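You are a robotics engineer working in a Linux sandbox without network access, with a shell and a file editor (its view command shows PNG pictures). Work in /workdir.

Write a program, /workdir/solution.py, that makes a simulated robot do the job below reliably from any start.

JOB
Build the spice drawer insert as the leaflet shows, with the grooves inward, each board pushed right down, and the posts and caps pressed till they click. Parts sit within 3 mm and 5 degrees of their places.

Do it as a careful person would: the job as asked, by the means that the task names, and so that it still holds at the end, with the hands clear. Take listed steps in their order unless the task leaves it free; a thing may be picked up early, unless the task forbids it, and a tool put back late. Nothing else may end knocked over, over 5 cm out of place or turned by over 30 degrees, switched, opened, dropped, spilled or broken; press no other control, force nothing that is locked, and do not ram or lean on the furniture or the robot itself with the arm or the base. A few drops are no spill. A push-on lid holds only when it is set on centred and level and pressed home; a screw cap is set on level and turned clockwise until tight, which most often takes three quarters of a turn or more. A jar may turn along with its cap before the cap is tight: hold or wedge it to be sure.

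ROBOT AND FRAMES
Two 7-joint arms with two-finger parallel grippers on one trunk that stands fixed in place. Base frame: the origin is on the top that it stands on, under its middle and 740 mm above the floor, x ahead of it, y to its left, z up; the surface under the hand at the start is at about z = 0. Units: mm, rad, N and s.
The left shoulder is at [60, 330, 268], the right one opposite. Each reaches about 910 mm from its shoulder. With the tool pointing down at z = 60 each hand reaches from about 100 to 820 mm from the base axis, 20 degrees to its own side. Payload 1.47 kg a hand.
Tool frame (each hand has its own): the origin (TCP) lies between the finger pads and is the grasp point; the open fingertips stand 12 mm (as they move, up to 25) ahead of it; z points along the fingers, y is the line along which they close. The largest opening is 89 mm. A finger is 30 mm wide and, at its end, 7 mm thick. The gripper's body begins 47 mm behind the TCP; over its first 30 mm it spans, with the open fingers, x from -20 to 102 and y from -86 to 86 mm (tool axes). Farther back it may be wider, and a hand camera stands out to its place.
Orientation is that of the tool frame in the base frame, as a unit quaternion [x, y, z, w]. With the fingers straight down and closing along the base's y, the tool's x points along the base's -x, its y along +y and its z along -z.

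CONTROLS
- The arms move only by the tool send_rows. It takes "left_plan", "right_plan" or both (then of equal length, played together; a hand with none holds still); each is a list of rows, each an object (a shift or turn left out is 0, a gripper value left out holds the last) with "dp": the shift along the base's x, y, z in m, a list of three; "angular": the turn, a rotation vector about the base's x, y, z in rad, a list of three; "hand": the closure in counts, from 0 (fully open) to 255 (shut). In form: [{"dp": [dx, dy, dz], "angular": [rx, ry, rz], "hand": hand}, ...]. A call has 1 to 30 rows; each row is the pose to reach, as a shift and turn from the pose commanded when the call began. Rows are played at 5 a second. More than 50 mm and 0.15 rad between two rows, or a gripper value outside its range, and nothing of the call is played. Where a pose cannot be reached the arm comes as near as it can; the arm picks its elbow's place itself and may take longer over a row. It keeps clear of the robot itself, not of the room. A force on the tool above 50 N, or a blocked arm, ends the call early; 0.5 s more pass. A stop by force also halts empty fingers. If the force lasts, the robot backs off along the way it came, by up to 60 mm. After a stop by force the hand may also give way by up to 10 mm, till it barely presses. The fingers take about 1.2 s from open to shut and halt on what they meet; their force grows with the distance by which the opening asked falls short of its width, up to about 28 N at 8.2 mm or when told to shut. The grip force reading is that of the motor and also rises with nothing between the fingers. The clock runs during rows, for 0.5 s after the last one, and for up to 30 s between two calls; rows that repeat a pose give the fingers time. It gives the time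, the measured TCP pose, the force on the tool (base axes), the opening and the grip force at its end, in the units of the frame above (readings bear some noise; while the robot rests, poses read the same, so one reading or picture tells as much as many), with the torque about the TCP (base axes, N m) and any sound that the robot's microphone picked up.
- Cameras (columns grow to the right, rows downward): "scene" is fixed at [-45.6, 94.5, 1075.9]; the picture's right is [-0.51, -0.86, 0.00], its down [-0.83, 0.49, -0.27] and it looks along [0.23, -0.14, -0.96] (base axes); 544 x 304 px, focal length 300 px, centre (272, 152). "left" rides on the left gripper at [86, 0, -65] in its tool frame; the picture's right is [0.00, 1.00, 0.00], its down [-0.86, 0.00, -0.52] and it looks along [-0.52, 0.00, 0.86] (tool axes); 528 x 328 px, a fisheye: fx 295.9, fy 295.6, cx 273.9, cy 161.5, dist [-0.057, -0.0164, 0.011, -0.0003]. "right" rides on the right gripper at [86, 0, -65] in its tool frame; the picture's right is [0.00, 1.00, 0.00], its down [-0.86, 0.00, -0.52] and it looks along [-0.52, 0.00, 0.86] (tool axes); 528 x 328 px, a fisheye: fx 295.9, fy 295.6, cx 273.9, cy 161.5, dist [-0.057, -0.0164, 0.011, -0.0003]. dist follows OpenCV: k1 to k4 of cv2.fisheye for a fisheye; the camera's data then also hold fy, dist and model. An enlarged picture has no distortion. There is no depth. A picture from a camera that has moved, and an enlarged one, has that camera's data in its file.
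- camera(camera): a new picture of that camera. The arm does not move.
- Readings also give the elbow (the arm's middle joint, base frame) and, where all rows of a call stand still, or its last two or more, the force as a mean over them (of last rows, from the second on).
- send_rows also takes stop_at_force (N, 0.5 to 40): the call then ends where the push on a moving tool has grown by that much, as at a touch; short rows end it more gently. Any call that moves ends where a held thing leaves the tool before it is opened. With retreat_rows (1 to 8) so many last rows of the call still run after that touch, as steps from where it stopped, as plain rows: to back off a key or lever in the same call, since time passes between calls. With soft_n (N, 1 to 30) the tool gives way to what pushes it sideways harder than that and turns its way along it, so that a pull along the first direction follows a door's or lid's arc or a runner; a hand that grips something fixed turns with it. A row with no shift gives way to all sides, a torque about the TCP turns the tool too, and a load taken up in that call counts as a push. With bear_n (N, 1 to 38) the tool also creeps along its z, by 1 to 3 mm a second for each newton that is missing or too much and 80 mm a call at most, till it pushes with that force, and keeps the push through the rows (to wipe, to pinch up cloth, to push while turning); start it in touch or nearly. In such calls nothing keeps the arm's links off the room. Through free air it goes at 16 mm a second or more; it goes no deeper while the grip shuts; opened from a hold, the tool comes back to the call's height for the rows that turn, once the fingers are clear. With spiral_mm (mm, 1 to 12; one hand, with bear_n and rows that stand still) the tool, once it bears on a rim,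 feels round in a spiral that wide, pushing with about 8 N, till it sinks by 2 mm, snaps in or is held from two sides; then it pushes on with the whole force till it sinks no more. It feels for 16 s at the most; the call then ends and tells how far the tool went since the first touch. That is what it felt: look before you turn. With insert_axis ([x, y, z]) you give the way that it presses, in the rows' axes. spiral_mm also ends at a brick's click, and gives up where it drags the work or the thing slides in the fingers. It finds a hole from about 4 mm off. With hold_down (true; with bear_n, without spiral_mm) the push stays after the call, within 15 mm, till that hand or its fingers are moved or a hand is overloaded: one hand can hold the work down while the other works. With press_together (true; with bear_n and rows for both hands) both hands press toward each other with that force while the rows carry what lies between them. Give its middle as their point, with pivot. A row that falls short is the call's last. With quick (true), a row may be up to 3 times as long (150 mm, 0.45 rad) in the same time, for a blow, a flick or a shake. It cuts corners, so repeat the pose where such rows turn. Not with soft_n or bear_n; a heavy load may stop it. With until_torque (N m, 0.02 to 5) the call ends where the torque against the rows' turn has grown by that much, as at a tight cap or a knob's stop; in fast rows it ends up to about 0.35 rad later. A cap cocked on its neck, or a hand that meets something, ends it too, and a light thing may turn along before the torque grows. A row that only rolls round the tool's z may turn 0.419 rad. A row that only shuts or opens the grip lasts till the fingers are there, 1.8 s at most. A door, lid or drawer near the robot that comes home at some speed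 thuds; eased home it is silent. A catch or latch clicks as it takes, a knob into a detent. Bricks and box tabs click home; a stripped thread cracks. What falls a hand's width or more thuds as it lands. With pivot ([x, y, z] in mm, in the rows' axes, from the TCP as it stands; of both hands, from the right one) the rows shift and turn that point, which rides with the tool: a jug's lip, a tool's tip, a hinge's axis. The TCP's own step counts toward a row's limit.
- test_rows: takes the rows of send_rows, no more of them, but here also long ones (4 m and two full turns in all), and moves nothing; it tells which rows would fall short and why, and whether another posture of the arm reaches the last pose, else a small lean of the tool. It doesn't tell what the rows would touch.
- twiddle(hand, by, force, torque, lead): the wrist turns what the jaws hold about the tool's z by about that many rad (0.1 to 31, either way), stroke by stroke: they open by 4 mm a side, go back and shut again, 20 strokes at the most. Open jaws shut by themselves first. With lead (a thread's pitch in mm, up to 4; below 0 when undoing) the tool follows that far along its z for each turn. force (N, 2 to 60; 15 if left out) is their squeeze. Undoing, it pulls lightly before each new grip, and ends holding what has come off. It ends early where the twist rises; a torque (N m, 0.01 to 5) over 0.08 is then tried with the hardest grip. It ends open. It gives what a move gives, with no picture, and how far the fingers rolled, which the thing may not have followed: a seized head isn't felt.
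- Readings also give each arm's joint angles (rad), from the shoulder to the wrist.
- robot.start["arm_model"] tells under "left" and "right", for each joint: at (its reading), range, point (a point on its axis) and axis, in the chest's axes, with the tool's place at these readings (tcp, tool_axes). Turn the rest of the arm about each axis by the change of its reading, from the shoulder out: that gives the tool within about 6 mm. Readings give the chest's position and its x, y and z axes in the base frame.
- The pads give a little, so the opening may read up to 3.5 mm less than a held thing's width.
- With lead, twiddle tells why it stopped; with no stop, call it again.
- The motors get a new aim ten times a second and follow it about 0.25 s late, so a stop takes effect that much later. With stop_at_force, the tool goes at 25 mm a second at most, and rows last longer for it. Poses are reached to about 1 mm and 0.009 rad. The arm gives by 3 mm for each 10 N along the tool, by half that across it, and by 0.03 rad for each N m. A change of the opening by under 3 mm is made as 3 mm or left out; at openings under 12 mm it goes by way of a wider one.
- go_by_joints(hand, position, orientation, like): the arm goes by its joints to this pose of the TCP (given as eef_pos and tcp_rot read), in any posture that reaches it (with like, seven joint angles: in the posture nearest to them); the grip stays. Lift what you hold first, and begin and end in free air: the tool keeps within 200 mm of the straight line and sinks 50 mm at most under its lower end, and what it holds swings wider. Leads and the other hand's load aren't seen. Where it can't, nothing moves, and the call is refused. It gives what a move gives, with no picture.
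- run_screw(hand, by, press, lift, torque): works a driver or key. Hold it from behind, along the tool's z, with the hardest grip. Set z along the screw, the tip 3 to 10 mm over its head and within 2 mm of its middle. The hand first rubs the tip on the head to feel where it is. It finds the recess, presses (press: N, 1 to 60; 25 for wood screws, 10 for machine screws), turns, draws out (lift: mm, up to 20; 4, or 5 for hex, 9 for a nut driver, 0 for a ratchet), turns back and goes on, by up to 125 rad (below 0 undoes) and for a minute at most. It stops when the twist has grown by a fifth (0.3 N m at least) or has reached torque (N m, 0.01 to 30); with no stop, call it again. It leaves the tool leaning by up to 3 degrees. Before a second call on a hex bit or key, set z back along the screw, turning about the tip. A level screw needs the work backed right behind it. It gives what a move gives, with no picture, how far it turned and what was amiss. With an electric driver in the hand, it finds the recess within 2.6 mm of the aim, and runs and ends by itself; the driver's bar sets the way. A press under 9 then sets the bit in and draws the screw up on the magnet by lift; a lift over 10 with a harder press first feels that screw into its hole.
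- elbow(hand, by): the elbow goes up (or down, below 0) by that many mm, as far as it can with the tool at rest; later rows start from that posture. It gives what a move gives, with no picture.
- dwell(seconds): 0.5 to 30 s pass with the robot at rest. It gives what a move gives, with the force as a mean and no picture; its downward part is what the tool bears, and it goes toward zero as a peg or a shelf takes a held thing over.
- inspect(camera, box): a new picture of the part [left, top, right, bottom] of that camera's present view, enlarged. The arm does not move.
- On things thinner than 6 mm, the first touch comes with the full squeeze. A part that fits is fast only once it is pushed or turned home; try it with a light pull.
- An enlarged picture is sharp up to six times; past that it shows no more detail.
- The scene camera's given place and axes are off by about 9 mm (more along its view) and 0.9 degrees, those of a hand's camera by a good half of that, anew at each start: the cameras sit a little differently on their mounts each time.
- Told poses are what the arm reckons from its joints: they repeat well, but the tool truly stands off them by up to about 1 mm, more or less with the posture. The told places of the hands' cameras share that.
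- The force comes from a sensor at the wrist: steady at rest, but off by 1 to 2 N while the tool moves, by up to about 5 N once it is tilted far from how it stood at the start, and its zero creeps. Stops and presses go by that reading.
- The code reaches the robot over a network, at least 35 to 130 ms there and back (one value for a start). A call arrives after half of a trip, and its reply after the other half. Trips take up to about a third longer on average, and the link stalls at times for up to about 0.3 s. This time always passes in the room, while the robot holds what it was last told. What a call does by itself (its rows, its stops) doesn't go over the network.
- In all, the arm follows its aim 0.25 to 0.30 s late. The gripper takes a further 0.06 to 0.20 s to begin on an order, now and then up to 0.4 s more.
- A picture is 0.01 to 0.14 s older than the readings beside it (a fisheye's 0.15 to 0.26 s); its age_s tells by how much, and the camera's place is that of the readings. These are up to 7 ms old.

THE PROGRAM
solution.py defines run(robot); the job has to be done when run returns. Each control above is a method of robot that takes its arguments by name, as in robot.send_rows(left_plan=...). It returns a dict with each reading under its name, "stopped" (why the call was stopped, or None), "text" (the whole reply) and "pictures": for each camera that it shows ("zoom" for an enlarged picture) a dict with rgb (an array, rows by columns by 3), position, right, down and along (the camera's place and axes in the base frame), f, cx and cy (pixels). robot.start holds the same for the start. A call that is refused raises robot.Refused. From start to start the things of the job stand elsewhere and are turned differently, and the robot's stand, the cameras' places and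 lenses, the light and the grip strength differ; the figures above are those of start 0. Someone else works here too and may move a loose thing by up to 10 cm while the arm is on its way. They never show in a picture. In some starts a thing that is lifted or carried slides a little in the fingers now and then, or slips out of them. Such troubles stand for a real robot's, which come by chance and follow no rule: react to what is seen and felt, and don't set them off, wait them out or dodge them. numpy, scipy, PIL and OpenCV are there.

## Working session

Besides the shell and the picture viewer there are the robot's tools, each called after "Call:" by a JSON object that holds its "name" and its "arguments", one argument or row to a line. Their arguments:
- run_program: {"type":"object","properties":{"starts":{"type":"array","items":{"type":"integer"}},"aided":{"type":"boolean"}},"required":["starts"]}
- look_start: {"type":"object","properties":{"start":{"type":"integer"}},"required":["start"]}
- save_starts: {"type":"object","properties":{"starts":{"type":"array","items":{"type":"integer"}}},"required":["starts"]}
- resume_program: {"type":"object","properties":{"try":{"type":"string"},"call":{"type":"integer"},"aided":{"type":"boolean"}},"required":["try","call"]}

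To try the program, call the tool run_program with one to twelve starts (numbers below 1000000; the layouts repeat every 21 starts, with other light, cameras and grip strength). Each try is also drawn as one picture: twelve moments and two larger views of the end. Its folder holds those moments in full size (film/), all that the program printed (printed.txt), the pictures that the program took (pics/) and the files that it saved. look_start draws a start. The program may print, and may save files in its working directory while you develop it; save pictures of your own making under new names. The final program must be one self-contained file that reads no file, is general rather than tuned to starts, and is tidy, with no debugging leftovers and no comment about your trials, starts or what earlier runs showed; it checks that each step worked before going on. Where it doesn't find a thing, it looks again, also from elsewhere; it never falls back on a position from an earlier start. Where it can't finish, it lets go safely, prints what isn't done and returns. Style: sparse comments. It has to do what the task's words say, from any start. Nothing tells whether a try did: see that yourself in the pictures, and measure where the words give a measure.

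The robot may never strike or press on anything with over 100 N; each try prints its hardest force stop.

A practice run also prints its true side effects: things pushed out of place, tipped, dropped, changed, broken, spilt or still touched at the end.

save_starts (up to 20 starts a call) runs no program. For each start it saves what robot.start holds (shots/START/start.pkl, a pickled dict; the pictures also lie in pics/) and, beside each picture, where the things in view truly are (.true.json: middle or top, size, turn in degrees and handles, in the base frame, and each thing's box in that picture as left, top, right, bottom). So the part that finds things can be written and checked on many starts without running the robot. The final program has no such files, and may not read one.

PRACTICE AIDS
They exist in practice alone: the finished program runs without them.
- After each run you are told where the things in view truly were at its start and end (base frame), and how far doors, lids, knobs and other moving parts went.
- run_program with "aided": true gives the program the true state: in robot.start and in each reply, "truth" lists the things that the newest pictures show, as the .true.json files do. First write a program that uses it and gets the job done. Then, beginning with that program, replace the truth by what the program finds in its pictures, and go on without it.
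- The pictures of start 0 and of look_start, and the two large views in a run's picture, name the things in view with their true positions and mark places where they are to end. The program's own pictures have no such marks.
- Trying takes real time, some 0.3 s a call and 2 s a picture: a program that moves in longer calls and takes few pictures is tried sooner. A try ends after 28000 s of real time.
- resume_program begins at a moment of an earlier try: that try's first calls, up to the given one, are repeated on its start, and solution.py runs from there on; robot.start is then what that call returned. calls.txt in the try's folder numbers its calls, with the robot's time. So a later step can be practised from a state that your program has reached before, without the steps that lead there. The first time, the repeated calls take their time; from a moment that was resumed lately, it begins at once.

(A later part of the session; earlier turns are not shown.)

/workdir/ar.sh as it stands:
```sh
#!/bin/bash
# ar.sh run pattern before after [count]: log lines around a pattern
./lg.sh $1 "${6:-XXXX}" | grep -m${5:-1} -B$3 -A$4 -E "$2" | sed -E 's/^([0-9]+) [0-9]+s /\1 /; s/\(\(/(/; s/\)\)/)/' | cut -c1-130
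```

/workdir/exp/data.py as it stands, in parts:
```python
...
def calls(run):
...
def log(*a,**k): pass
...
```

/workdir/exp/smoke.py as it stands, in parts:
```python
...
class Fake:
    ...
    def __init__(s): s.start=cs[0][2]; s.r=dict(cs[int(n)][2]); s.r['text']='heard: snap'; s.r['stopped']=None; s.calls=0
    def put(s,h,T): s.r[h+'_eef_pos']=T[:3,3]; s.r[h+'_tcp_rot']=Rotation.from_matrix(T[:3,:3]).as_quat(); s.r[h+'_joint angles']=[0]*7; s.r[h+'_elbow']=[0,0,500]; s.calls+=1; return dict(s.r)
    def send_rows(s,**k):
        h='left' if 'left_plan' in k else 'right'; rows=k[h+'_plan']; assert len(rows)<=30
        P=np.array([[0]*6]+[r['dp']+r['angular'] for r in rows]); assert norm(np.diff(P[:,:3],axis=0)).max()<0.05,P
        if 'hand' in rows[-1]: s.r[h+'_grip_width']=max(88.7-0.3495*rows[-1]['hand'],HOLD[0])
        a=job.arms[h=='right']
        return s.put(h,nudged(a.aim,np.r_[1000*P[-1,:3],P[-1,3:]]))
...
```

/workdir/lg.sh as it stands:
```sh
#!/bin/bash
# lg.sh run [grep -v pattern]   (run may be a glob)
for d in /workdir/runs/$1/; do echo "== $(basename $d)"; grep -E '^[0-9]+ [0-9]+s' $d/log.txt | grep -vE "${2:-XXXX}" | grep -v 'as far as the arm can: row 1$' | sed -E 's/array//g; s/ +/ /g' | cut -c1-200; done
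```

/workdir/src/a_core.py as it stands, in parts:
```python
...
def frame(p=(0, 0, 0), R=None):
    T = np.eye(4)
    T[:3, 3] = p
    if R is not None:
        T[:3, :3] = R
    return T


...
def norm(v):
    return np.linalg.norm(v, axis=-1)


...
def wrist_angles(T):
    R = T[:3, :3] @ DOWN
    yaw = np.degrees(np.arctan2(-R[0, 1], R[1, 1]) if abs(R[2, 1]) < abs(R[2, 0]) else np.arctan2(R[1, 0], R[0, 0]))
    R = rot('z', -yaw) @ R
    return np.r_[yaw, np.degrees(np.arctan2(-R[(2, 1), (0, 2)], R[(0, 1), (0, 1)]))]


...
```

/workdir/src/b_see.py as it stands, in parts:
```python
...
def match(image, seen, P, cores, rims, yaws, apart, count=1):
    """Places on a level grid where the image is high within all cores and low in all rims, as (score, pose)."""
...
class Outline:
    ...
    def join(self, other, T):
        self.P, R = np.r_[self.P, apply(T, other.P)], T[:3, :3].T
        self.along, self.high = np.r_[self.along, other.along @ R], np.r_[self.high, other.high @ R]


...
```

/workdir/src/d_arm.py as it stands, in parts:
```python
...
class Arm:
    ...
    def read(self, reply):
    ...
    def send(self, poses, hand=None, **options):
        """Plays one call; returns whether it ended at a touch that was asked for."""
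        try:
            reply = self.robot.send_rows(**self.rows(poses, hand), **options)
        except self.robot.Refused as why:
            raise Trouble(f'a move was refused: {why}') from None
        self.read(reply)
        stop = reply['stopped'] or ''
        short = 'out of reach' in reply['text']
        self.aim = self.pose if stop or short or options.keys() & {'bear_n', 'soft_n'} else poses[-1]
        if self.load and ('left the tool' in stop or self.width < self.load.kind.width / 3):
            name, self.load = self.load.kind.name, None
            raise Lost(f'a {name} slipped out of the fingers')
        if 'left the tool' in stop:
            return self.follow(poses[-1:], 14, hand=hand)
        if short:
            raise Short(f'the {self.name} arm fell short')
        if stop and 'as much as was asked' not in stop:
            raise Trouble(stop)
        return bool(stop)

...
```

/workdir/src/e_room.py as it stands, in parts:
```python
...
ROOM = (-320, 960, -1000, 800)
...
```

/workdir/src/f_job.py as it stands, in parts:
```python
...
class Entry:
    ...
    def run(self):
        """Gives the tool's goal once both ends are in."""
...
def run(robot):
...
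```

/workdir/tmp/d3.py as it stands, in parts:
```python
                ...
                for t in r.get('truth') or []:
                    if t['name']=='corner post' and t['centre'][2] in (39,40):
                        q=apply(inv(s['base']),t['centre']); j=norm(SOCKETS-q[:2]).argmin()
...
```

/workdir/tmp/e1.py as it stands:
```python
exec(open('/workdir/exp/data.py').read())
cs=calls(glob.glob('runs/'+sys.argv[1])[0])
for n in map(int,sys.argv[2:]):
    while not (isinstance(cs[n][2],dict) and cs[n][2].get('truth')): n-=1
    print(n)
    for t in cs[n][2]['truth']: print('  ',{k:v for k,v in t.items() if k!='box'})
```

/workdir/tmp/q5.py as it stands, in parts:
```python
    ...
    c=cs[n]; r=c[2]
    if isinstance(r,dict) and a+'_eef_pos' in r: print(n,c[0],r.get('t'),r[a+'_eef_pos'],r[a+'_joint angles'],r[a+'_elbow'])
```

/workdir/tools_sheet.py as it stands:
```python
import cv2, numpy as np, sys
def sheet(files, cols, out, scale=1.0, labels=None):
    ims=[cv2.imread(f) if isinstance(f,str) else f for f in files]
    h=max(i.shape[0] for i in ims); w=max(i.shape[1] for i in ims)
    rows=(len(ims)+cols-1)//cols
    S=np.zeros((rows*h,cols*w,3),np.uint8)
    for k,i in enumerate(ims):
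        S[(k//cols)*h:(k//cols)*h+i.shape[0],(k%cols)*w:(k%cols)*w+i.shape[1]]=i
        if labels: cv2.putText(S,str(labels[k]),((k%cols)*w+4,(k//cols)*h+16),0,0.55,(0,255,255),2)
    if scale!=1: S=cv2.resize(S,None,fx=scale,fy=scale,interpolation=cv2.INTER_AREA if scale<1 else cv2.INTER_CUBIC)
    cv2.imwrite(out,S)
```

```bash
cd /workdir && for n in 98 99 110 115; do python tmp/e1.py 049_start50 $n | grep -E "^[0-9]|insert"; done; python - <<'E'
exec(open('/workdir/exp/data.py').read())
import base64,zlib
s=pickle.loads(zlib.decompress(base64.b64decode(open('runs/049_start50/ck_84.txt').read())))
g=s['ground']; print(ROOM)
x0,x1,y0,y1=150,450,-30,40
for y in range(y1,y0,-4):
    print('%4d'%y,''.join('%x'%min(15,max(0,int(g[(y-ROOM[2])//2,(x-ROOM[0])//2]/2))) for x in range(x0,x1,3)))
E
cat src/e_room.py
```

```text
98
   {'name': 'insert base', 'centre': [267.0, -149.0, 6.0], 'size': [300.0, 220.0, 12.0], 'yaw': -92.0, 'tilt': 0, 'foot_top_z': [0.0, 12.0]}
99
   {'name': 'insert base', 'centre': [267.0, -149.0, 6.0], 'size': [300.0, 220.0, 12.0], 'yaw': -92.0, 'tilt': 0, 'foot_top_z': [0.0, 12.0]}
110
   {'name': 'insert base', 'centre': [267.0, -149.0, 6.0], 'size': [300.0, 220.0, 12.0], 'yaw': -92.0, 'tilt': 0, 'foot_top_z': [0.0, 12.0]}
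115
   {'name': 'insert base', 'centre': [267.0, -149.0, 6.0], 'size': [300.0, 220.0, 12.0], 'yaw': -92.0, 'tilt': 0, 'foot_top_z': [0.0, 12.0]}
(-320, 960, -1000, 800)
  40 0000000000000000aaaaaaaa000000000000000000000000000000000000000000000000000000000000aaaaaaaa00000000
  36 0000000000000000aaaaaaaa000000000000000000000000000000000000000000000000000000000000aaaaaaaa00000000
  32 00000000000000000aaaaaaa000000000000000000000000000000000000000000000000000000000000aaaaaaaa00000000
  28 00000000000000000aaaaaaaa00000000000000000000000000000000000000000000000000000000000aaaaaaaa00000000
  24 000000000000aaaaaaaaaaaaaaaaaaaaaaaaaaaaaaaaaaaaaaaaaaaaaaaaaaaaaaaaaaaaaaaaaaaaaaaaaaaaaaaaaaaaa000
  20 000000000000aaaaaaaaaaaaaaaaaaaaaaaaaaaaaaaaaaaaaaaaaaaaaaaaaaaaaaaaaaaaaaaaaaaaaaaaaaaaaaaaaaaaa000
  16 000000000000aaaaaaaaaaaaaaaaaa00aaaaaaaaaaaaaaaaaaaaa0aaaaaaaaaaaaaaaaaaaaaa0aaaaaaaaaaaaaaaaaaa0000
  12 0000000000000000aaaaaaaa000000000000000000000000000000000000000000000000000000000000aaaaaaaa00000000
   8 00000000000000000aaaaaaa000000000000000000000000000000000000000000000000000000000000aaaaaa0000000000
   4 000000000000000000aaaa000000000000000000000000000000000000000000000000000000000000000aaaa00000000000
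   0 0000000000000000000000000000000000000000000000000000000000000000000000000000000000000000000000000000
  -4 0000000000000000000000000000000000000000000000000000000000000000000000000000000000000000000000000000
  -8 0000000000000000000000000000000000000000000000000000000000000000000000000000000000000000000000000000
 -12 0000000000000000000000000000000000000000000000000000000000000000000000000000000000000000000000000000
 -16 0000000000000000000000000000000000000000000000000000000000000000000000000000000000000000000000000000
 -20 0000000000000000000000000000000000000000000000000000000000000000000000000000000000000000000000000000
 -24 0000000000000000000000000000000000000000000000000000000000000000000000000000000000000000000000000000
 -28 0000000000000000000000000000000000000000000000000000000000000000000000000000000000000000000000000000
# ---------------------------------------------------------------- room to move

ROOM = (-320, 960, -1000, 800)
POLE, WALL, TALL = (-15, 0), -790.0, 900.0
MARGINS = (2, 6, 12)


def floor_map(views, kind, P):
    """The highest value that any of the views shows at each point, and which points show at all."""
    values = np.array([np.where(view.shows(P, 3), view.sample(view[kind], view.px(P)), -1) for view in views]).max(0)
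    return np.maximum(values, 0).astype(np.float32), values >= 0


def spot_leaflet(views, base):
    """The frame in the middle of the foot of the leaflet's stand, with x pointing behind it, or None."""
    T = None
    for res, yaws in ((6.0, np.arange(-60, 61, 4)), (3.0, np.arange(-3, 3.5, 0.75))):
        P = grid((0, 800, -800, 440) if T is None else around(T, 260), res, 2.0)
        table, seen = floor_map(views, 'table', P)
        seen &= ~within(base, P, 156, 116) & (np.abs(P[..., 0] - 300) < 350)
        cores = [rect(res, 70, res, y) for y in (-140, 0, 140)] + [rect(25, 200, 25)]
        rims = [rect(1.5 * res, 210, -1.5 * res)] + [rect(20, res, 20, s * (210 + res)) for s in (1, -1)]
        found = match(1 - table, seen, P, cores, rims, yaws + (0 if T is None else yaw_of(T)), 50)
        if not found:
            return T
        T = found[0][1]
    return T


def ground_heights(arms, views=(), base=None):
    """Heights of the wall, the robot's feet and, as far as the views show them, the table's edge, the racks and the leaflet."""
    P = grid(ROOM, 2.0, 0.0)
    heights = np.zeros(P.shape[:2], np.float32)
    if views:
        Q = grid(TABLE, 4.0, 5.0) + (1, 1, 0)
        table, seen = floor_map(views, 'table', Q)
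        racks = (table < 0.5) & (floor_map(views, 'wood', Q)[0] > 0.5) & ~within(base, Q, 156, 116)
        racks = cv2.morphologyEx(racks.repeat(2, 0).repeat(2, 1).astype(np.uint8), cv2.MORPH_OPEN, np.ones((3, 3)))
        heights[(TABLE[2] - ROOM[2]) // 2:, (TABLE[0] - ROOM[0]) // 2:][:racks.shape[0], :racks.shape[1]] = 20 * racks
        beyond = (table.sum(0) < 0.3 * seen.sum(0)) & (Q[0, :, 0] < 0)
        heights[P[..., 0] < Q[0, beyond, 0].max(initial=TABLE[0])] = -1
        leaflet = spot_leaflet(views, base)
        if leaflet is not None:
            under = within(leaflet @ frame((97, 0, 0)), P, 99, 214)
            heights[under] = np.clip(12 + 1.75 * apply(inv(leaflet), P[under])[:, 0], 10, 268)
    for arm in arms:
        heights[norm(P[..., :2] - arm.shoulder[:2]) < 63] = 180
    heights[norm(P[..., :2] - POLE) < 52] = 90
    heights[(norm(P[..., :2] - POLE) < 24) | (P[..., 1] < WALL)] = TALL
    return heights


class Relief:
    """The heights of all that stands on the table, widened by each of the margins."""

    def __init__(self, ground, boxes):
        tops, level = np.zeros_like(ground), [np.abs(T[2, :3]).max() > 0.999 for T, _ in boxes]
        for P in sorted((skin([b], 1000) for b in itertools.compress(boxes, level)), key=lambda P: P[:, 2].max()):
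            hull = cv2.convexHull(np.round(8 * (P[:, :2] - ROOM[::2])).astype(np.int32))
            cv2.fillConvexPoly(tops, hull, P[:, 2].max(), shift=4)
        for P in (skin([b], 1.4) for b, is_level in zip(boxes, level) if not is_level):
            np.maximum.at(tops, self.cells(P, tops), P[:, 2])
        heights = np.maximum(ground, tops)
        self.maps = {m: cv2.dilate(heights, cv2.getStructuringElement(cv2.MORPH_ELLIPSE, (m + 1, m + 1))) for m in MARGINS}

    @staticmethod
    def cells(P, heights):
        return tuple(np.clip(np.round((P[:, 1::-1] - ROOM[2::-2]) / 2).astype(int), 0, np.array(heights.shape) - 1).T)

    def depths(self, P, margin):
        """How far each point would have to rise to be clear."""
        return self.maps[margin][self.cells(P, self.maps[margin])] - P[:, 2]

    def depth(self, P, margin):
        return float(self.depths(P, margin).max())

    def crowding(self, P):
        """A cost for how tight the place of the points is; infinite where they don't fit."""
        return next((cost for margin, cost in zip(MARGINS[::-1], (0, 0.5, 3)) if self.depth(P, margin) < -0.5), np.inf)

    def over(self, poses, points):
        """The poses, raised so that the points of each pass over all that lies between, or None."""
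        depths = np.array([[self.depth(P, margin) for margin in (12, 2)] for P in points])
        depths[:2] *= depths[:2] < (np.inf, 300)
        z = [T[2, 3] for T in poses] + np.maximum(np.where(depths[:, 0] < 300, *depths.T) + 15, 0)
        z = np.maximum(z, np.maximum(np.r_[z[1:], 0], np.r_[0, z[:-1]]) - 10)
        z = np.minimum(np.maximum.accumulate(z), np.maximum.accumulate(z[::-1])[::-1])
        return [at_height(T, height) for T, height in zip(poses, z)] + poses[-1:] if z.max() < 480 else None
```

View /workdir/tmp/s.png

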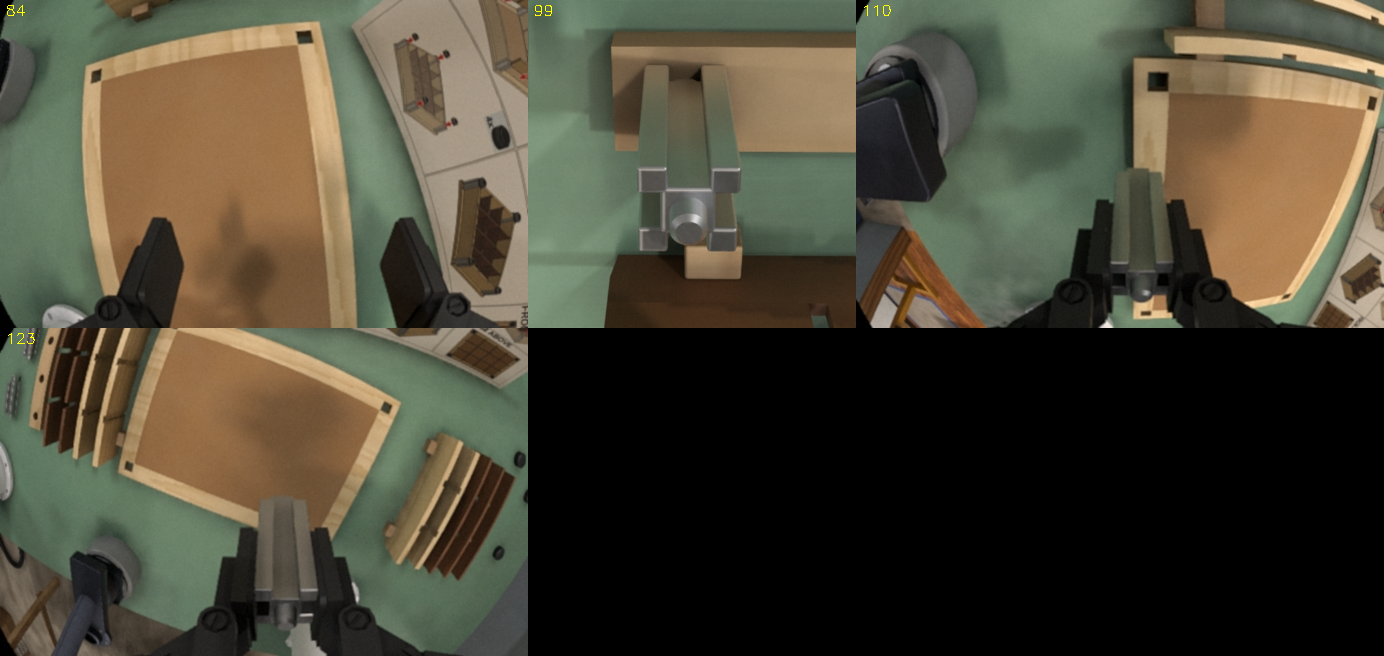

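```bash
cd /workdir && for f in runs/0{2,3,4}*/log.txt; do d=$(dirname $f); n=$(grep -c "STEP 16" $f); s=$(grep -B1 "SETBACK.*slipped" $f | grep -c "left the tool"); k=$(grep "SETBACK.*slipped" $f | sed -E 's/.*SETBACK a (.*) slipped.*/\1/' | tr ' ' '_' | tr '\n' ' '); inj=$(grep -c DROPPED $f); if grep -q "STEP 0" $f && grep -q "STEP 4" $f; then echo "$(basename $d) inj=$inj end=$n | $k | $(tail -1 $d/printed.txt | cut -c1-50)"; fi; done
```

```text
026_start0 inj=0 end=0 |  | not done: the long side cannot be brought to its p
026_start9 inj=0 end=0 |  | not done: board stuck
028_start2 inj=0 end=0 |  | not done: board stuck
029_start1 inj=0 end=0 | post  | not fitted: 3 x cap
029_start11 inj=0 end=0 | post  | not fitted: 2 x long side, 2 x short side, 2 x lon
029_start12 inj=0 end=0 |  | not fitted: 2 x short side, 2 x long divider, 3 x 
029_start2 inj=0 end=0 |  | not fitted: 1 x long side, 2 x short side, 2 x lon
029_start3 inj=0 end=1 |  | not fitted: 2 x cap
029_start4 inj=0 end=2 |  | the insert is built
029_start5 inj=0 end=0 | post post post  | not fitted: 3 x cap
029_start6 inj=0 end=1 |  | the insert is built
029_start8 inj=0 end=1 |  | the insert is built
029_start9 inj=0 end=0 |  | not fitted: 2 x short side, 2 x long divider, 3 x 
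032_start0 inj=0 end=1 |  | the insert is built
032_start10 inj=0 end=0 | short_divider  | not fitted: 1 x short divider, 4 x cap
032_start13 inj=0 end=0 | short_divider short_divider  | not fitted: 1 x short divider, 4 x cap
032_start14 inj=0 end=0 | post post long_side  | not fitted: 2 x long side, 2 x short side, 2 x lon
032_start16 inj=0 end=8 | post  | not fitted: 1 x cap
032_start17 inj=0 end=1 |  | the insert is built
032_start18 inj=0 end=2 | post  | the insert is built
032_start19 inj=0 end=1 |  | the insert is built
032_start5 inj=0 end=1 |  | the insert is built
032_start7 inj=0 end=1 | post long_side short_side  | the insert is built
032_start9 inj=0 end=2 |  | the insert is built
033_start1 inj=3 end=0 |  | not fitted: 2 x short side, 2 x long divider, 3 x 
033_start11 inj=3 end=0 |  | not fitted: 1 x short side, 2 x long divider, 3 x 
033_start12 inj=1 end=0 |  | not fitted: 1 x long divider, 3 x short divider, 4
033_start17 inj=1 end=0 |  | not fitted: 2 x short divider, 4 x cap
033_start18 inj=1 end=0 | post short_side  | not fitted: 1 x short divider, 4 x cap
033_start19 inj=3 end=0 |  | not fitted: 2 x long divider, 3 x short divider, 4
033_start2 inj=3 end=0 |  | not fitted: 2 x long divider, 3 x short divider, 4
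033_start3 inj=2 end=0 |  | not fitted: 1 x long side, 2 x short side, 2 x lon
033_start4 inj=3 end=0 |  | not fitted: 1 x short side, 2 x long divider, 3 x 
033_start6 inj=1 end=0 | post  | not fitted: 1 x short divider, 4 x cap
033_start8 inj=3 end=0 |  | not fitted: 1 x long side, 2 x short side, 2 x lon
033_start9 inj=3 end=0 |  | not fitted: 1 x long side, 2 x short side, 2 x lon
041_start13 inj=0 end=2 | post post cap  | the insert is built
041_start15 inj=0 end=1 |  | the insert is built
041_start16 inj=0 end=2 |  | the insert is built
041_start17 inj=0 end=1 |  | the insert is built
041_start19 inj=0 end=1 |  | the insert is built
041_start22 inj=0 end=1 | long_side  | the insert is built
041_start23 inj=0 end=1 | post  | the insert is built
041_start24 inj=0 end=1 |  | the insert is built
041_start25 inj=0 end=1 | short_divider  | the insert is built
041_start29 inj=0 end=1 |  | the insert is built
041_start33 inj=0 end=1 |  | the insert is built
043_start26 inj=3 end=1 |  | the insert is built
043_start27 inj=3 end=2 |  | the insert is built
043_start28 inj=1 end=2 | long_divider  | the insert is built
043_start30 inj=5 end=1 | post  | the insert is built
043_start32 inj=0 end=1 |  | the insert is built
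043_start34 inj=2 end=2 |  | the insert is built
043_start35 inj=1 end=1 | post post  | the insert is built
043_start37 inj=2 end=1 |  | the insert is built
043_start38 inj=2 end=2 |  | the insert is built
049_start42 inj=0 end=1 |  | the insert is built
049_start43 inj=0 end=1 |  | the insert is built
049_start44 inj=0 end=10 | post post post post cap  | not fitted: 1 x cap
049_start45 inj=0 end=2 |  | the insert is built
049_start46 inj=0 end=1 | long_divider  | the insert is built
049_start47 inj=0 end=1 | post  | the insert is built
049_start48 inj=0 end=1 | post long_divider short_divider short_divider  | the insert is built
049_start49 inj=0 end=2 |  | the insert is built
049_start50 inj=0 end=1 | post post  | the insert is built
049_start51 inj=0 end=1 |  | the insert is built
049_start57 inj=0 end=1 |  | the insert is built
049_start58 inj=0 end=1 |  | the insert is built
```

```bash
cd /workdir && ./ar.sh 049_start42 "no clear way" 6 8 2 "track|held|heard"; ./ar.sh 049_start48 "a post slipped" 8 62 1 "track|held|heard|press|rub|lower"
```

```text
190 press 62.7 [-2. -1.1 6.1] False [0.4 0.1]
191 press 62.5 [-4.4 -1.5 13. ] False [1.4 0.1]
192 press 62.2 [-2.8 -4.4 15.9] True [1.2 0.4]
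195 STEP 2 post
210 plan left post 4 [1.5 4.2 1.2] [ 78. 188.] [14. 52. 0.] [-123. -38. 0.]
213 left hand out of reach, approached as far as the arm can: row 11 (row 11: the arm would meet the robot's body; short by 9.0 mm
218 SETBACK there is no clear way
220 STEP 2 post
238 plan right post 12 [ 1. 0.7 20. ] [188. 270.] [-170. -0. -0.] [-153. -0. -0.]
244 examine post 1 ([1.77, 3.38, 0. ]), -2.6)
249 grip post 22 21.8 [-0.15 0.14 -0.61] [-0.5 0. -0.4]
254 lower 18.4 [-1. -0.1 0.4] [ 0. -0.09 0. ] False
260 plan left post 0 [1.5 1. 0.9] [ 317. -202.] [ 27. -22. 0.] [147. 68. 0.]
266 examine post 1 ([ 0.24, -0.23, 0. ]), -0.0)
273 grip post 22 21.8 [-0.48 0.05 -0.09] [ 0.6 -0.5 -0.1]
--
323 press 62.8 [-4.4 -1.2 25.2] False [0.4 0.3]
324 press 60.8 [-2.4 -0.9 23.5] False [0. 0.7]
325 press 59.1 [-1.4 -1.3 24. ] True [-0.2 -0.1]
330 STEP 3 post
345 plan left post 4 [1.5 4.2 1.2] [ 78. 188.] [14. 52. 0.] [-123. -38. 0.]
348 left hand out of reach, approached as far as the arm can: row 11 (row 11: the arm would meet the robot's body; short by 9.0 mm
353 SETBACK there is no clear way
355 STEP 3 post
382 plan left post 28 [ 4. 4. 20.5] [ 57. 182.] [ 14. -30. -0.] [-153. -30. 0.]
388 examine post 1 ([ 0.36, -0.11, 0. ]), 0.0)
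393 grip post 22 21.8 [ 0.25 0.14 -0.48] [ 0.9 -0.7 -0.2]
400 lower 19.0 [ 0.7 -1.1 0. ] [0.11 0.06 0.09] False
407 plan right post 0 [0. 0.5 0.2] [ 339. -190.] [-153. -30. 0.] [-93. 60. -0.]
412 examine post 1 ([-0.09, 0.67, 0. ]), -0.4)
419 grip post 22 21.8 [-0.15 -0.03 -0.2 ] [-0.5 -2.4 -0.5]
169 examine post 1 ([-0.59, 1.4 , 0. ]), -1.0)
176 grip post 22 22.1 [-0.3 -0.15 -0.87] [ 0.7 0. -0.3]
198 plan right post 0 [2.5 0.7 0. ] [ 317. -189.] [146. -30. -0.] [176. -30. -0.]
203 examine post 1 ([0.15, 0.68, 0.35]), -0.4)
208 grip post 22 22.1 [-0.31 0.03 -0.32] [-0.8 0.8 1. ]
214 align [ -0.15 0.59 -40.61] [-0.36 0.68 10.98]
216 SETBACK a post met something above its seat
217 STEP 1 post
220 SETBACK a post slipped out of the fingers
254 base [ 0.95 -0.26 0. ] -0.2 [0.99, 0.99, 0.99]
254 loose [('capC', 4), ('long dividerB', 2), ('long sideB', 2), ('postL', 3), ('short dividerB', 3), ('short sideB', 2)]
254 STEP 1 post
256 plan right post 0 [0. 0.5 0.4] [ 358. -179.] [-140. -30. -0.] [-64. 60. -0.]
262 examine post 1 ([-1.5 , -1.43, 0. ]), -0.6)
269 grip post 22 22.1 [-0.03 -0.37 0.04] [ 0.5 -1.7 -0.1]
279 plan right post 0 [1.2 0.5 3.2] [ 318. -133.] [-154. -15. 0.] [176. -15. -0.]
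285 examine post 1 ([-0.03, -0.01, 0.72]), 0.2)
290 grip post 22 22.1 [-0.26 -0.8 0.11] [ 0.1 -0.6 0.1]
296 align [ -0.22 -0.62 -40.63] [-1.76 -4.53 -5.07]
300 align [-0.44 0.19 -0.22] [-0.55 5.48 4.33]
310 STEP 2 post
321 plan right post 12 [ 1. 0.9 20. ] [154. 178.] [-20. -0. -0.] [-154. -0. -0.]
327 examine post 1 ([0.53, 1.08, 0. ]), 1.7)
332 grip post 22 22.1 [ 0.35 -0.45 -0.5 ] [-0.2 0.2 0.1]
341 plan right post 0 [0. 0.5 0.3] [ 324. -179.] [-154. -30. -0.] [-64. 60. -0.]
346 examine post 1 ([-0.82, -0.22, 0. ]), 0.4)
353 grip post 22 22.1 [-0.52 -0.09 0.08] [ 0.1 -0.8 0.4]
363 plan right post 0 [0. 0.5 0. ] [ 317. -100.] [-154. -0. -0.] [176. -0. -0.]
369 examine post 1 ([-0.13, -0.51, -0.29]), 0.2)
374 grip post 22 22.1 [ 0.34 0.61 -0.14] [0. 0. 0.1]
380 align [ 0.21 -0.26 -41.07] [-1.71 -2.68 -3.79]
384 align [-0.02 -0.03 -0.14] [-1.89 -2.42 -3.21]
396 STEP 3 post
410 plan right post 16 [ 1. 0.9 20. ] [210. 282.] [-130. -0. -0.] [-154. -0. -0.]
416 examine post 1 ([1.77, 3.59, 0. ]), -4.5)
420 right hand out of reach, approached as far as the arm can: row 9 (row 9: the arm would meet the other arm; short by 5.0 mm and
420 SETBACK the right arm fell short
422 STEP 3 post
422 SETBACK no post can be taken
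463 base [-0.17 0.94 0. ] -0.0 [0.99, 0.99, 0.99]
463 loose [('capC', 4), ('long dividerB', 2), ('long sideB', 2), ('postL', 1), ('short dividerB', 3), ('short sideB', 2)]
463 STEP 3 post
479 plan right post 18 [ 2.2 3.3 20. ] [210. 283.] [-130. -15. -0.] [-154. -15. 0.]
486 examine post 1 ([1.61, 3.4 , 0. ]), -4.4)
491 grip post 22 22.1 [-0.08 0.23 -0.19] [ 0.4 -1.1 -0.1]
508 plan left post 0 [1.5 1. 1. ] [ 300. -190.] [ 26. -22. 0.] [146. 68. -0.]
514 examine post 1 ([0.83, 0.3 , 0. ]), 0.3)
521 grip post 22 22.1 [0.19 0.07 0.15] [ 0.2 -0.2 0.1]
532 left hand out of reach, approached as far as the arm can: row 12 (row 12: joint 6, 7 at its end (1 is at the shoulder); short 
537 left hand out of reach, approached as far as the arm can: row 1 (row 1: joint 6, 7 at its end (1 is at the shoulder); short by
542 plan right post 0 [0. 0.7 0. ] [ 306. -269.] [-124. -0. -0.] [176. -0. -0.]
547 examine post 1 ([-1.84, 0.94, 0.77]), 0.0)
552 grip post 22 22.1 [-0.31 0.43 0.61] [-0.3 0. 0.3]
558 align [ 0.02 -1.28 -40.79] [ 0.44 1.02 -4.09]
562 align [-0.4 -2.91 -0.37] [0.68 0.05 2.7 ]
565 align [-0.14 -0.19 -0.2 ] [ 0.65 -0.29 2.88]
583 STEP 4 long side
585 plan right long side 0 [2. 3.1 0.7] [385. 21.] [180. -0. -0.] [-94. -0. -0.]
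594 grip long side 8 8.0 [-0.26 -0.28 -0.26] [0. 0. 0.1]
600 in hand [ 1.27 -0.22 -0. ] [-0. 0. -2.09] 0.96
600 align [ -1.96 0.1 -24.8 ] [ 0.43 -2.86 2.52]
604 in hand [ 0.01 -0.02 -0. ] [-0. -0. 0.95] 0.95
604 align [ 0.35 -0.42 -0.14] [-0.17 -2.02 4.24]
612 probe 1 [ -1.2 0. 0. 6. -12. ]
614 abut [ 1.2 0. 0. 6. -12. ] [ 2.4 0.07 -0.9 ]
620 probe -1 [0. 0. 0. 6. 0.]
629 STEP 5 long side
641 home long side -0.2 23.4 False
643 STEP 5 long side
645 plan right long side 0 [0. 0.6 1.1] [360. 56.] [180. -0. -0.] [86. -0. -0.]
654 grip long side 8 8.0 [ 0.02 0.47 -0.62] [-0.4 -0.4 0. ]
```

```bash
cd /workdir && ./lg.sh 049_start44 | grep -E "plan right cap|plan left cap|examine cap|SETBACK|loose" | awk '$1>1078' | cut -c1-140; ./lg.sh "04[139]_*" | grep -E "^[0-9]+ [0-9]+s loose" | grep -oE "\('capC', [0-9]+\)|\('post[LS]', [0-9]+\)" | sort | uniq -c
```

```text
1275 1659s loose [('capC', 3)]
1280 1671s plan right cap 0 [3.8 0.5 1.3] [ 391. -582.] [180. 45. -0.] [-67. 45. -0.]
1285 1675s examine cap 1 (([-0.81, -0.82, 0. ]), 0.0)
1314 1704s plan right cap 1 [1.2 1.6 0. ] [ 462. -538.] [-90. 15. -0.] [-172. 15. -0.]
1319 1710s examine cap 1 (([ 1.41, -1.74, 0. ]), 0.0)
1387 1756s plan left cap 7 [6.8 1. 0. ] [75. 29.] [-0. 45. -0.] [98. 45. -0.]
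1394 1766s examine cap 0 None
1394 1766s SETBACK a cap is not where it was
1599 2052s loose [('capC', 1)]
1604 2063s plan right cap 0 [1.2 3.1 0. ] [68. 28.] [-150. -15. -0.] [-142. -15. -0.]
1610 2073s examine cap 0 None
1610 2073s SETBACK a cap is not where it was
1789 2308s loose [('capC', 1)]
1794 2320s plan right cap 0 [3.8 1. 0. ] [75. 28.] [-0. 45. -0.] [-157. 45. 0.]
1800 2329s examine cap 0 None
1800 2329s SETBACK a cap is not where it was
2034 2649s loose []
2034 2649s SETBACK no cap can be taken
2247 2938s loose [('capC', 1)]
2252 2949s plan left cap 0 [5.5 1.1 0. ] [87. -8.] [-0. 30. -0.] [143. 30. -0.]
2258 2958s examine cap 0 None
2258 2958s SETBACK a cap is not where it was
2477 3225s loose []
2477 3225s SETBACK no cap can be taken
2696 3558s loose [('capC', 3), ('postL', 1)]
2704 3569s plan left cap 3 [3. 3. 0.] [108. 53.] [90. -0. -0.] [143. -0. -0.]
2710 3578s examine cap 0 None
2710 3578s SETBACK a cap is not where it was
2756 3656s loose [('capC', 1)]
2821 3753s SETBACK no cap can be taken
3061 4079s loose []
3061 4079s SETBACK no cap can be taken
3286 4378s loose [('capC', 1)]
3296 4390s plan left cap 3 [6. 0.5 0. ] [114. 52.] [90. -0. -0.] [143. -0. -0.]
3302 4398s examine cap 0 None
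3302 4398s SETBACK a cap is not where it was
     10 ('capC', 1)
      3 ('capC', 3)
    131 ('capC', 4)
     30 ('postL', 1)
     12 ('postL', 2)
     38 ('postL', 3)
     25 ('postL', 4)
     26 ('postS', 1)
      4 ('postS', 2)
```

```bash
cd /workdir && ./ar.sh 049_start47 "a post did not go in" 32 45 1 "track|heard"
```

```text
156 examine post 1 ([-1.01, 1.62, 0. ]), 6.3)
161 grip post 22 22.0 [-0.35 0.88 0.13] [0.3 0.3 0.5]
166 lower 19.3 [ 0.5 0.6 -0.1] [-0.06 0.03 0.01] False
170 plan right post 0 [0. 0.5 0.4] [ 321. -164.] [-158. -30. 0.] [-68. 60. 0.]
175 examine post 1 ([-0.22, -0.17, 0. ]), 0.0)
182 grip post 22 22.0 [ 0.74 0.16 -0.21] [ 0.5 2.2 -0.3]
188 lower 19.4 [0.2 0.9 1.4] [-0.09 -0.03 0.14] False
192 plan right post 0 [2.5 0.5 0. ] [326. -83.] [-158. -30. -0.] [172. -30. 0.]
198 examine post 1 ([ 0.84, -0.85, 0.91]), 0.5)
203 grip post 22 22.0 [ 0.29 0.07 -0.4 ] [ 0.1 2.2 -0.5]
209 held post [1 0 0] yaw 0 tilt 0
209 align [ -2.64 0.75 -41.52] [-4.06 -1. 8.68]
213 held post [1 1 0] yaw 1 tilt 0
213 align [-1.47 0.3 -0.21] [-3.98 -0.88 0.7 ]
216 held post [1 0 0] yaw 1 tilt 0
216 align [0.71 0.38 0. ] [-3.82 -0.79 0.57]
217 lower 11.7 [ 0.6 2.1 -0.3] [-0.27 0.14 0.16] False
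218 rub 1.2 0.0 [-2.1 2. 10.3]
219 lower 11.5 [ 0.5 2.2 -1.1] [-0.3 0.16 0.18] False
220 rub 1.2 0.0 [-0.2 2. 9.3]
221 lower 11.2 [0.9 2.4 0. ] [-0.29 0.15 0.17] False
222 rub 2.2 -0.2 [-0.4 -0.4 9.8]
223 lower 11.0 [ 0.9 2. -0.2] [-0.31 0.16 0.17] False
224 rub 2.2 0.2 [1.6 4.8 8.3]
225 lower 11.1 [0.7 2.4 0. ] [-0.3 0.16 0.18] False
226 rub 3.4 0.2 [ 1. -1.2 9.6]
227 lower 10.8 [0.5 2. 0.3] [-0.3 0.12 0.18] False
228 rub 3.4 0.3 [0.1 5.8 9.3]
229 lower 10.3 [0.7 2.3 0.2] [-0.27 0.16 0.17] False
230 rub 4.6 0.1 [4.1 0.2 7.4]
231 lower 10.2 [0.1 2.3 0.4] [-0.29 0.15 0.17] False
232 rub 4.6 0.6 [-2.1 2. 7.8]
232 SETBACK a post did not go in
233 STEP 1 post
237 lower 17.0 [0.5 2.1 0.8] [-0.24 0.08 0.11] False
243 plan left post 0 [3. 0.9 0.8] [ 306. -168.] [-158. -0. -0.] [172. -0. -0.]
249 examine post 1 ([-1.21, -1.34, 0.61]), 0.0)
254 grip post 22 22.0 [ 0.17 -0.28 -0.39] [-0.2 0.2 0.3]
269 STOP stopped in row 7 (left hand): the held thing left the tool; the commanded pose is now the measured one
269 SETBACK a post slipped out of the fingers
301 base [0.77 0.65 0. ] -0.5 [0.96, 0.96, 0.96]
301 loose [('capC', 4), ('long dividerB', 2), ('long sideB', 2), ('postL', 3), ('short dividerB', 3), ('short sideB', 2)]
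301 STEP 1 post
303 plan right post 0 [1. 0.7 0.1] [ 324. -161.] [-80. 52. 0.] [-128. -38. 0.]
309 examine post 1 ([ 0.37, -1.27, 0. ]), 2.2)
314 grip post 22 22.0 [-0.08 0.09 -0.27] [0.3 0.7 1.2]
319 lower 18.6 [-0.2 1.6 0.8] [-0.21 0.05 0.06] False
325 plan left post 0 [4.2 0.5 0. ] [ 297. -215.] [142. 15. 0.] [82. 15. 0.]
331 examine post 1 ([1.25, 1.29, 0.37]), 0.3)
336 grip post 22 22.0 [ 0.32 -0.38 -0.09] [-0.1 -0.1 0.3]
342 held post [ 1 -1 0] yaw 0 tilt 1
342 align [ 2.89 0.1 -41.27] [-2.54 3.58 -2.78]
346 held post [1 0 1] yaw 0 tilt 1
346 align [-0.42 -0.37 -0.08] [-2.82 3.35 5.7 ]
349 held post [1 0 1] yaw 0 tilt 1
349 align [-0.14 -0.43 -0.02] [-3.38 3.52 -3.06]
350 lower 11.1 [ 0.2 -0.4 1. ] [0.17 0. 0. ] False
351 rub 1.2 3.1 [-0.2 -1. 0. ]
352 lower 1.6 [ 0.3 -0.4 1.5] [ 0.15 0.04 -0.02] False
353 press 62.6 [0.1 0.6 4.4] False [ 0.1 -0.3]
354 press 62.5 [0. 3.3 7.8] False [ 0.2 -0.4]
355 press 62.5 [ 0. 2.9 10.5] False [ 0.2 -0.3]
356 press 62.4 [ 0.4 0.3 11.8] False [0.1 0.1]
357 press 62.4 [ 0.3 3.2 16.5] False [0.1 0. ]
358 press 62.3 [ 0.4 2.9 19.1] False [0.1 0.2]
359 press 62.3 [ 0.4 2.5 20.9] False [0.1 0.4]
360 press 62.2 [ 0.4 1.8 23.1] False [0.1 0.5]
361 press 61.9 [ 0.8 3.2 26.1] False [0.2 0.1]
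362 press 61.5 [ 0.6 2.6 28.1] False [ 0.2 -0.2]
363 press 55.3 [ 1.5 -1.6 19.9] True [0.7 1. ]
368 STEP 2 post
370 plan left post 0 [ 1.5 0.5 20. ] [533. 138.] [170. -0. -0.] [112. -0. -0.]
375 examine post 1 ([ 1.88, -0.15, 0. ]), 1.4)
380 grip post 22 22.0 [-0.23 -0.49 -0.2 ] [ 0.5 0.1 -0.2]
385 lower 20.0 [ 0.2 -0.3 0.7] [ 0.02 0.02 -0.01] False
389 plan left post 0 [2.5 0.5 0.4] [ 303. -150.] [112. 45. 0.] [ 52. -45. 0.]
394 examine post 1 ([ 0.12, -0.22, 0. ]), 0.1)
399 grip post 22 22.0 [0.08 0.19 0.3 ] [-0.2 -0.5 2.1]
```

```bash
cd /workdir && cat > tmp/k1.py <<'E'
exec(open('/workdir/exp/data.py').read())
import re
for f in sorted(glob.glob('runs/0[234]*/log.txt')):
    L=open(f).read().split('\n'); run=os.path.dirname(f); cs=None
    for i,l in enumerate(L):
        m=re.match(r'(\d+) \d+s SETBACK a (post|cap) slipped',l)
        if not m or any('DROPPED' in x for x in L[max(0,i-4):i]): continue
        n=int(m[1]); cs=cs or calls(run)
        if n>=len(cs): continue
        c=cs[n]; a='left' if 'left_plan' in c[1] else 'right'; r=c[2]
        T=frame(r[a+'_eef_pos'],Rotation.from_quat(r[a+'_tcp_rot']).as_matrix())
        name={'post':'corner post','cap':'post cap'}[m[2]]
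        before={}; 
        for k in range(n):
            if isinstance(cs[k][2],dict):
                for t in cs[k][2].get('truth') or []:
                    if t['name']==name: before[tuple(t['centre'])]=k
        new=[]
        for k in range(n+1,min(n+45,len(cs))):
            if cs[k][0]=='send_rows' and any(p.get('hand')==255 for p in list(cs[k][1].values())[0][:1] if isinstance(p,dict)): break
            if isinstance(cs[k][2],dict):
                for t in cs[k][2].get('truth') or []:
                    if t['name']==name and all(norm(np.subtract(t['centre'],b))>3 for b in before) and (t['centre'],t['tilt']) not in new: new.append((t['centre'],t['tilt']))
        print(run[5:],n,m[2],'tcp',np.round(T[:3,3]),'lean',round(wrist_angles(T)[1]),'->',new,[round(norm(np.subtract(p[0][:2],T[:2,3]))) for p in new])
E
timeout 560 python tmp/k1.py
```

```text
029_start1 217 post tcp [233. 184.  85.] lean -17 -> [([231.0, 252.0, 11.0], 90)] [69]
029_start11 275 post tcp [ 330. -166.   82.] lean 0 -> [([329.0, -165.0, 23.0], 90)] [1]
029_start5 100 post tcp [336. 280.  61.] lean -30 -> [([332.0, 270.0, 11.0], 90)] [11]
029_start5 150 post tcp [456.  30. 176.] lean 0 -> [([498.0, 90.0, 11.0], 90)] [73]
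029_start5 231 post tcp [246. -46. 117.] lean 0 -> [([238.0, -62.0, 23.0], 90)] [18]
029_start7 139 post tcp [ 290. -210.  175.] lean -22 -> [([334.0, -183.0, 23.0], 90), ([335.0, -176.0, 23.0], 90)] [52, 56]
029_start7 204 post tcp [206. 317.  61.] lean -29 -> [([350.0, -157.0, 23.0], 90)] [496]
029_start7 266 post tcp [332. 253.  61.] lean -22 -> [] []
032_start14 224 post tcp [ 318. -188.   83.] lean 0 -> [([308.0, -169.0, 23.0], 90), ([196.0, -76.0, 39.0], 0)] [22, 166]
032_start14 277 post tcp [ 324. -187.   93.] lean 15 -> [([328.0, -247.0, 23.0], 90)] [60]
032_start16 268 post tcp [ 353. -116.  109.] lean 0 -> [([346.0, -127.0, 50.0], 1), ([347.0, -127.0, 50.0], 0)] [12, 12]
032_start18 241 post tcp [225. 261.  60.] lean 52 -> [] []
032_start7 375 post tcp [ 298. -147.   92.] lean 15 -> [] []
033_start18 201 post tcp [ 321. -177.  105.] lean 0 -> [] []
033_start6 176 post tcp [ 333. -170.  112.] lean -43 -> [([266.0, -145.0, 23.0], 90)] [71]
041_start13 126 post tcp [282. 307.  61.] lean -30 -> [([274.0, 286.0, 11.0], 90)] [22]
041_start13 360 post tcp [ 316. -172.   73.] lean -30 -> [] []
041_start13 1026 cap tcp [ 449. -489.  110.] lean 0 -> [] []
041_start23 141 post tcp [ 324. -156.  102.] lean -38 -> [([261.0, -175.0, 23.0], 90)] [66]
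041_start27 428 post tcp [ 319. -133.  319.] lean 24 -> [([312.0, -4.0, 39.0], 0), ([147.0, -290.0, 39.0], 0), ([392.0, -177.0, 39.0], 0)] [129, 233, 85]
041_start27 692 post tcp [ 182. -121.  226.] lean 37 -> [([339.0, -2.0, 39.0], 0), ([100.0, -229.0, 39.0], 0), ([367.0, -190.0, 39.0], 0)] [197, 136, 197]
043_start30 137 post tcp [190. -81. 172.] lean 0 -> [([179.0, -85.0, 44.0], 17)] [12]
043_start35 378 post tcp [ 265. -329.  117.] lean 0 -> [([290.0, -291.0, 50.0], 0)] [46]
043_start35 439 post tcp [ 297. -282.  145.] lean 0 -> [([158.0, -247.0, 11.0], 90)] [144]
043_start36 869 post tcp [329. 324. 357.] lean 0 -> [([249.0, 772.0, -729.0], 90)] [455]
049_start44 204 post tcp [535.  83.  60.] lean -22 -> [] []
049_start44 311 post tcp [534.  83.  60.] lean -22 -> [] []
049_start44 414 post tcp [541.  78.  61.] lean -22 -> [([537.0, 85.0, 11.0], 90)] [8]
049_start44 461 post tcp [536.  84.  56.] lean 0 -> [([547.0, 87.0, 11.0], 90)] [12]
049_start44 1078 cap tcp [ 239. -461.  110.] lean -30 -> [([691.0, -869.0, -613.0], 108)] [609]
049_start47 269 post tcp [324. -46. 182.] lean 0 -> [([322.0, -143.0, 23.0], 90)] [97]
049_start48 220 post tcp [ 317. -184.  116.] lean -30 -> [] []
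049_start50 344 post tcp [ 191. -214.  111.] lean -30 -> [] []
049_start50 398 post tcp [ 211. -220.   72.] lean -30 -> [] []
```

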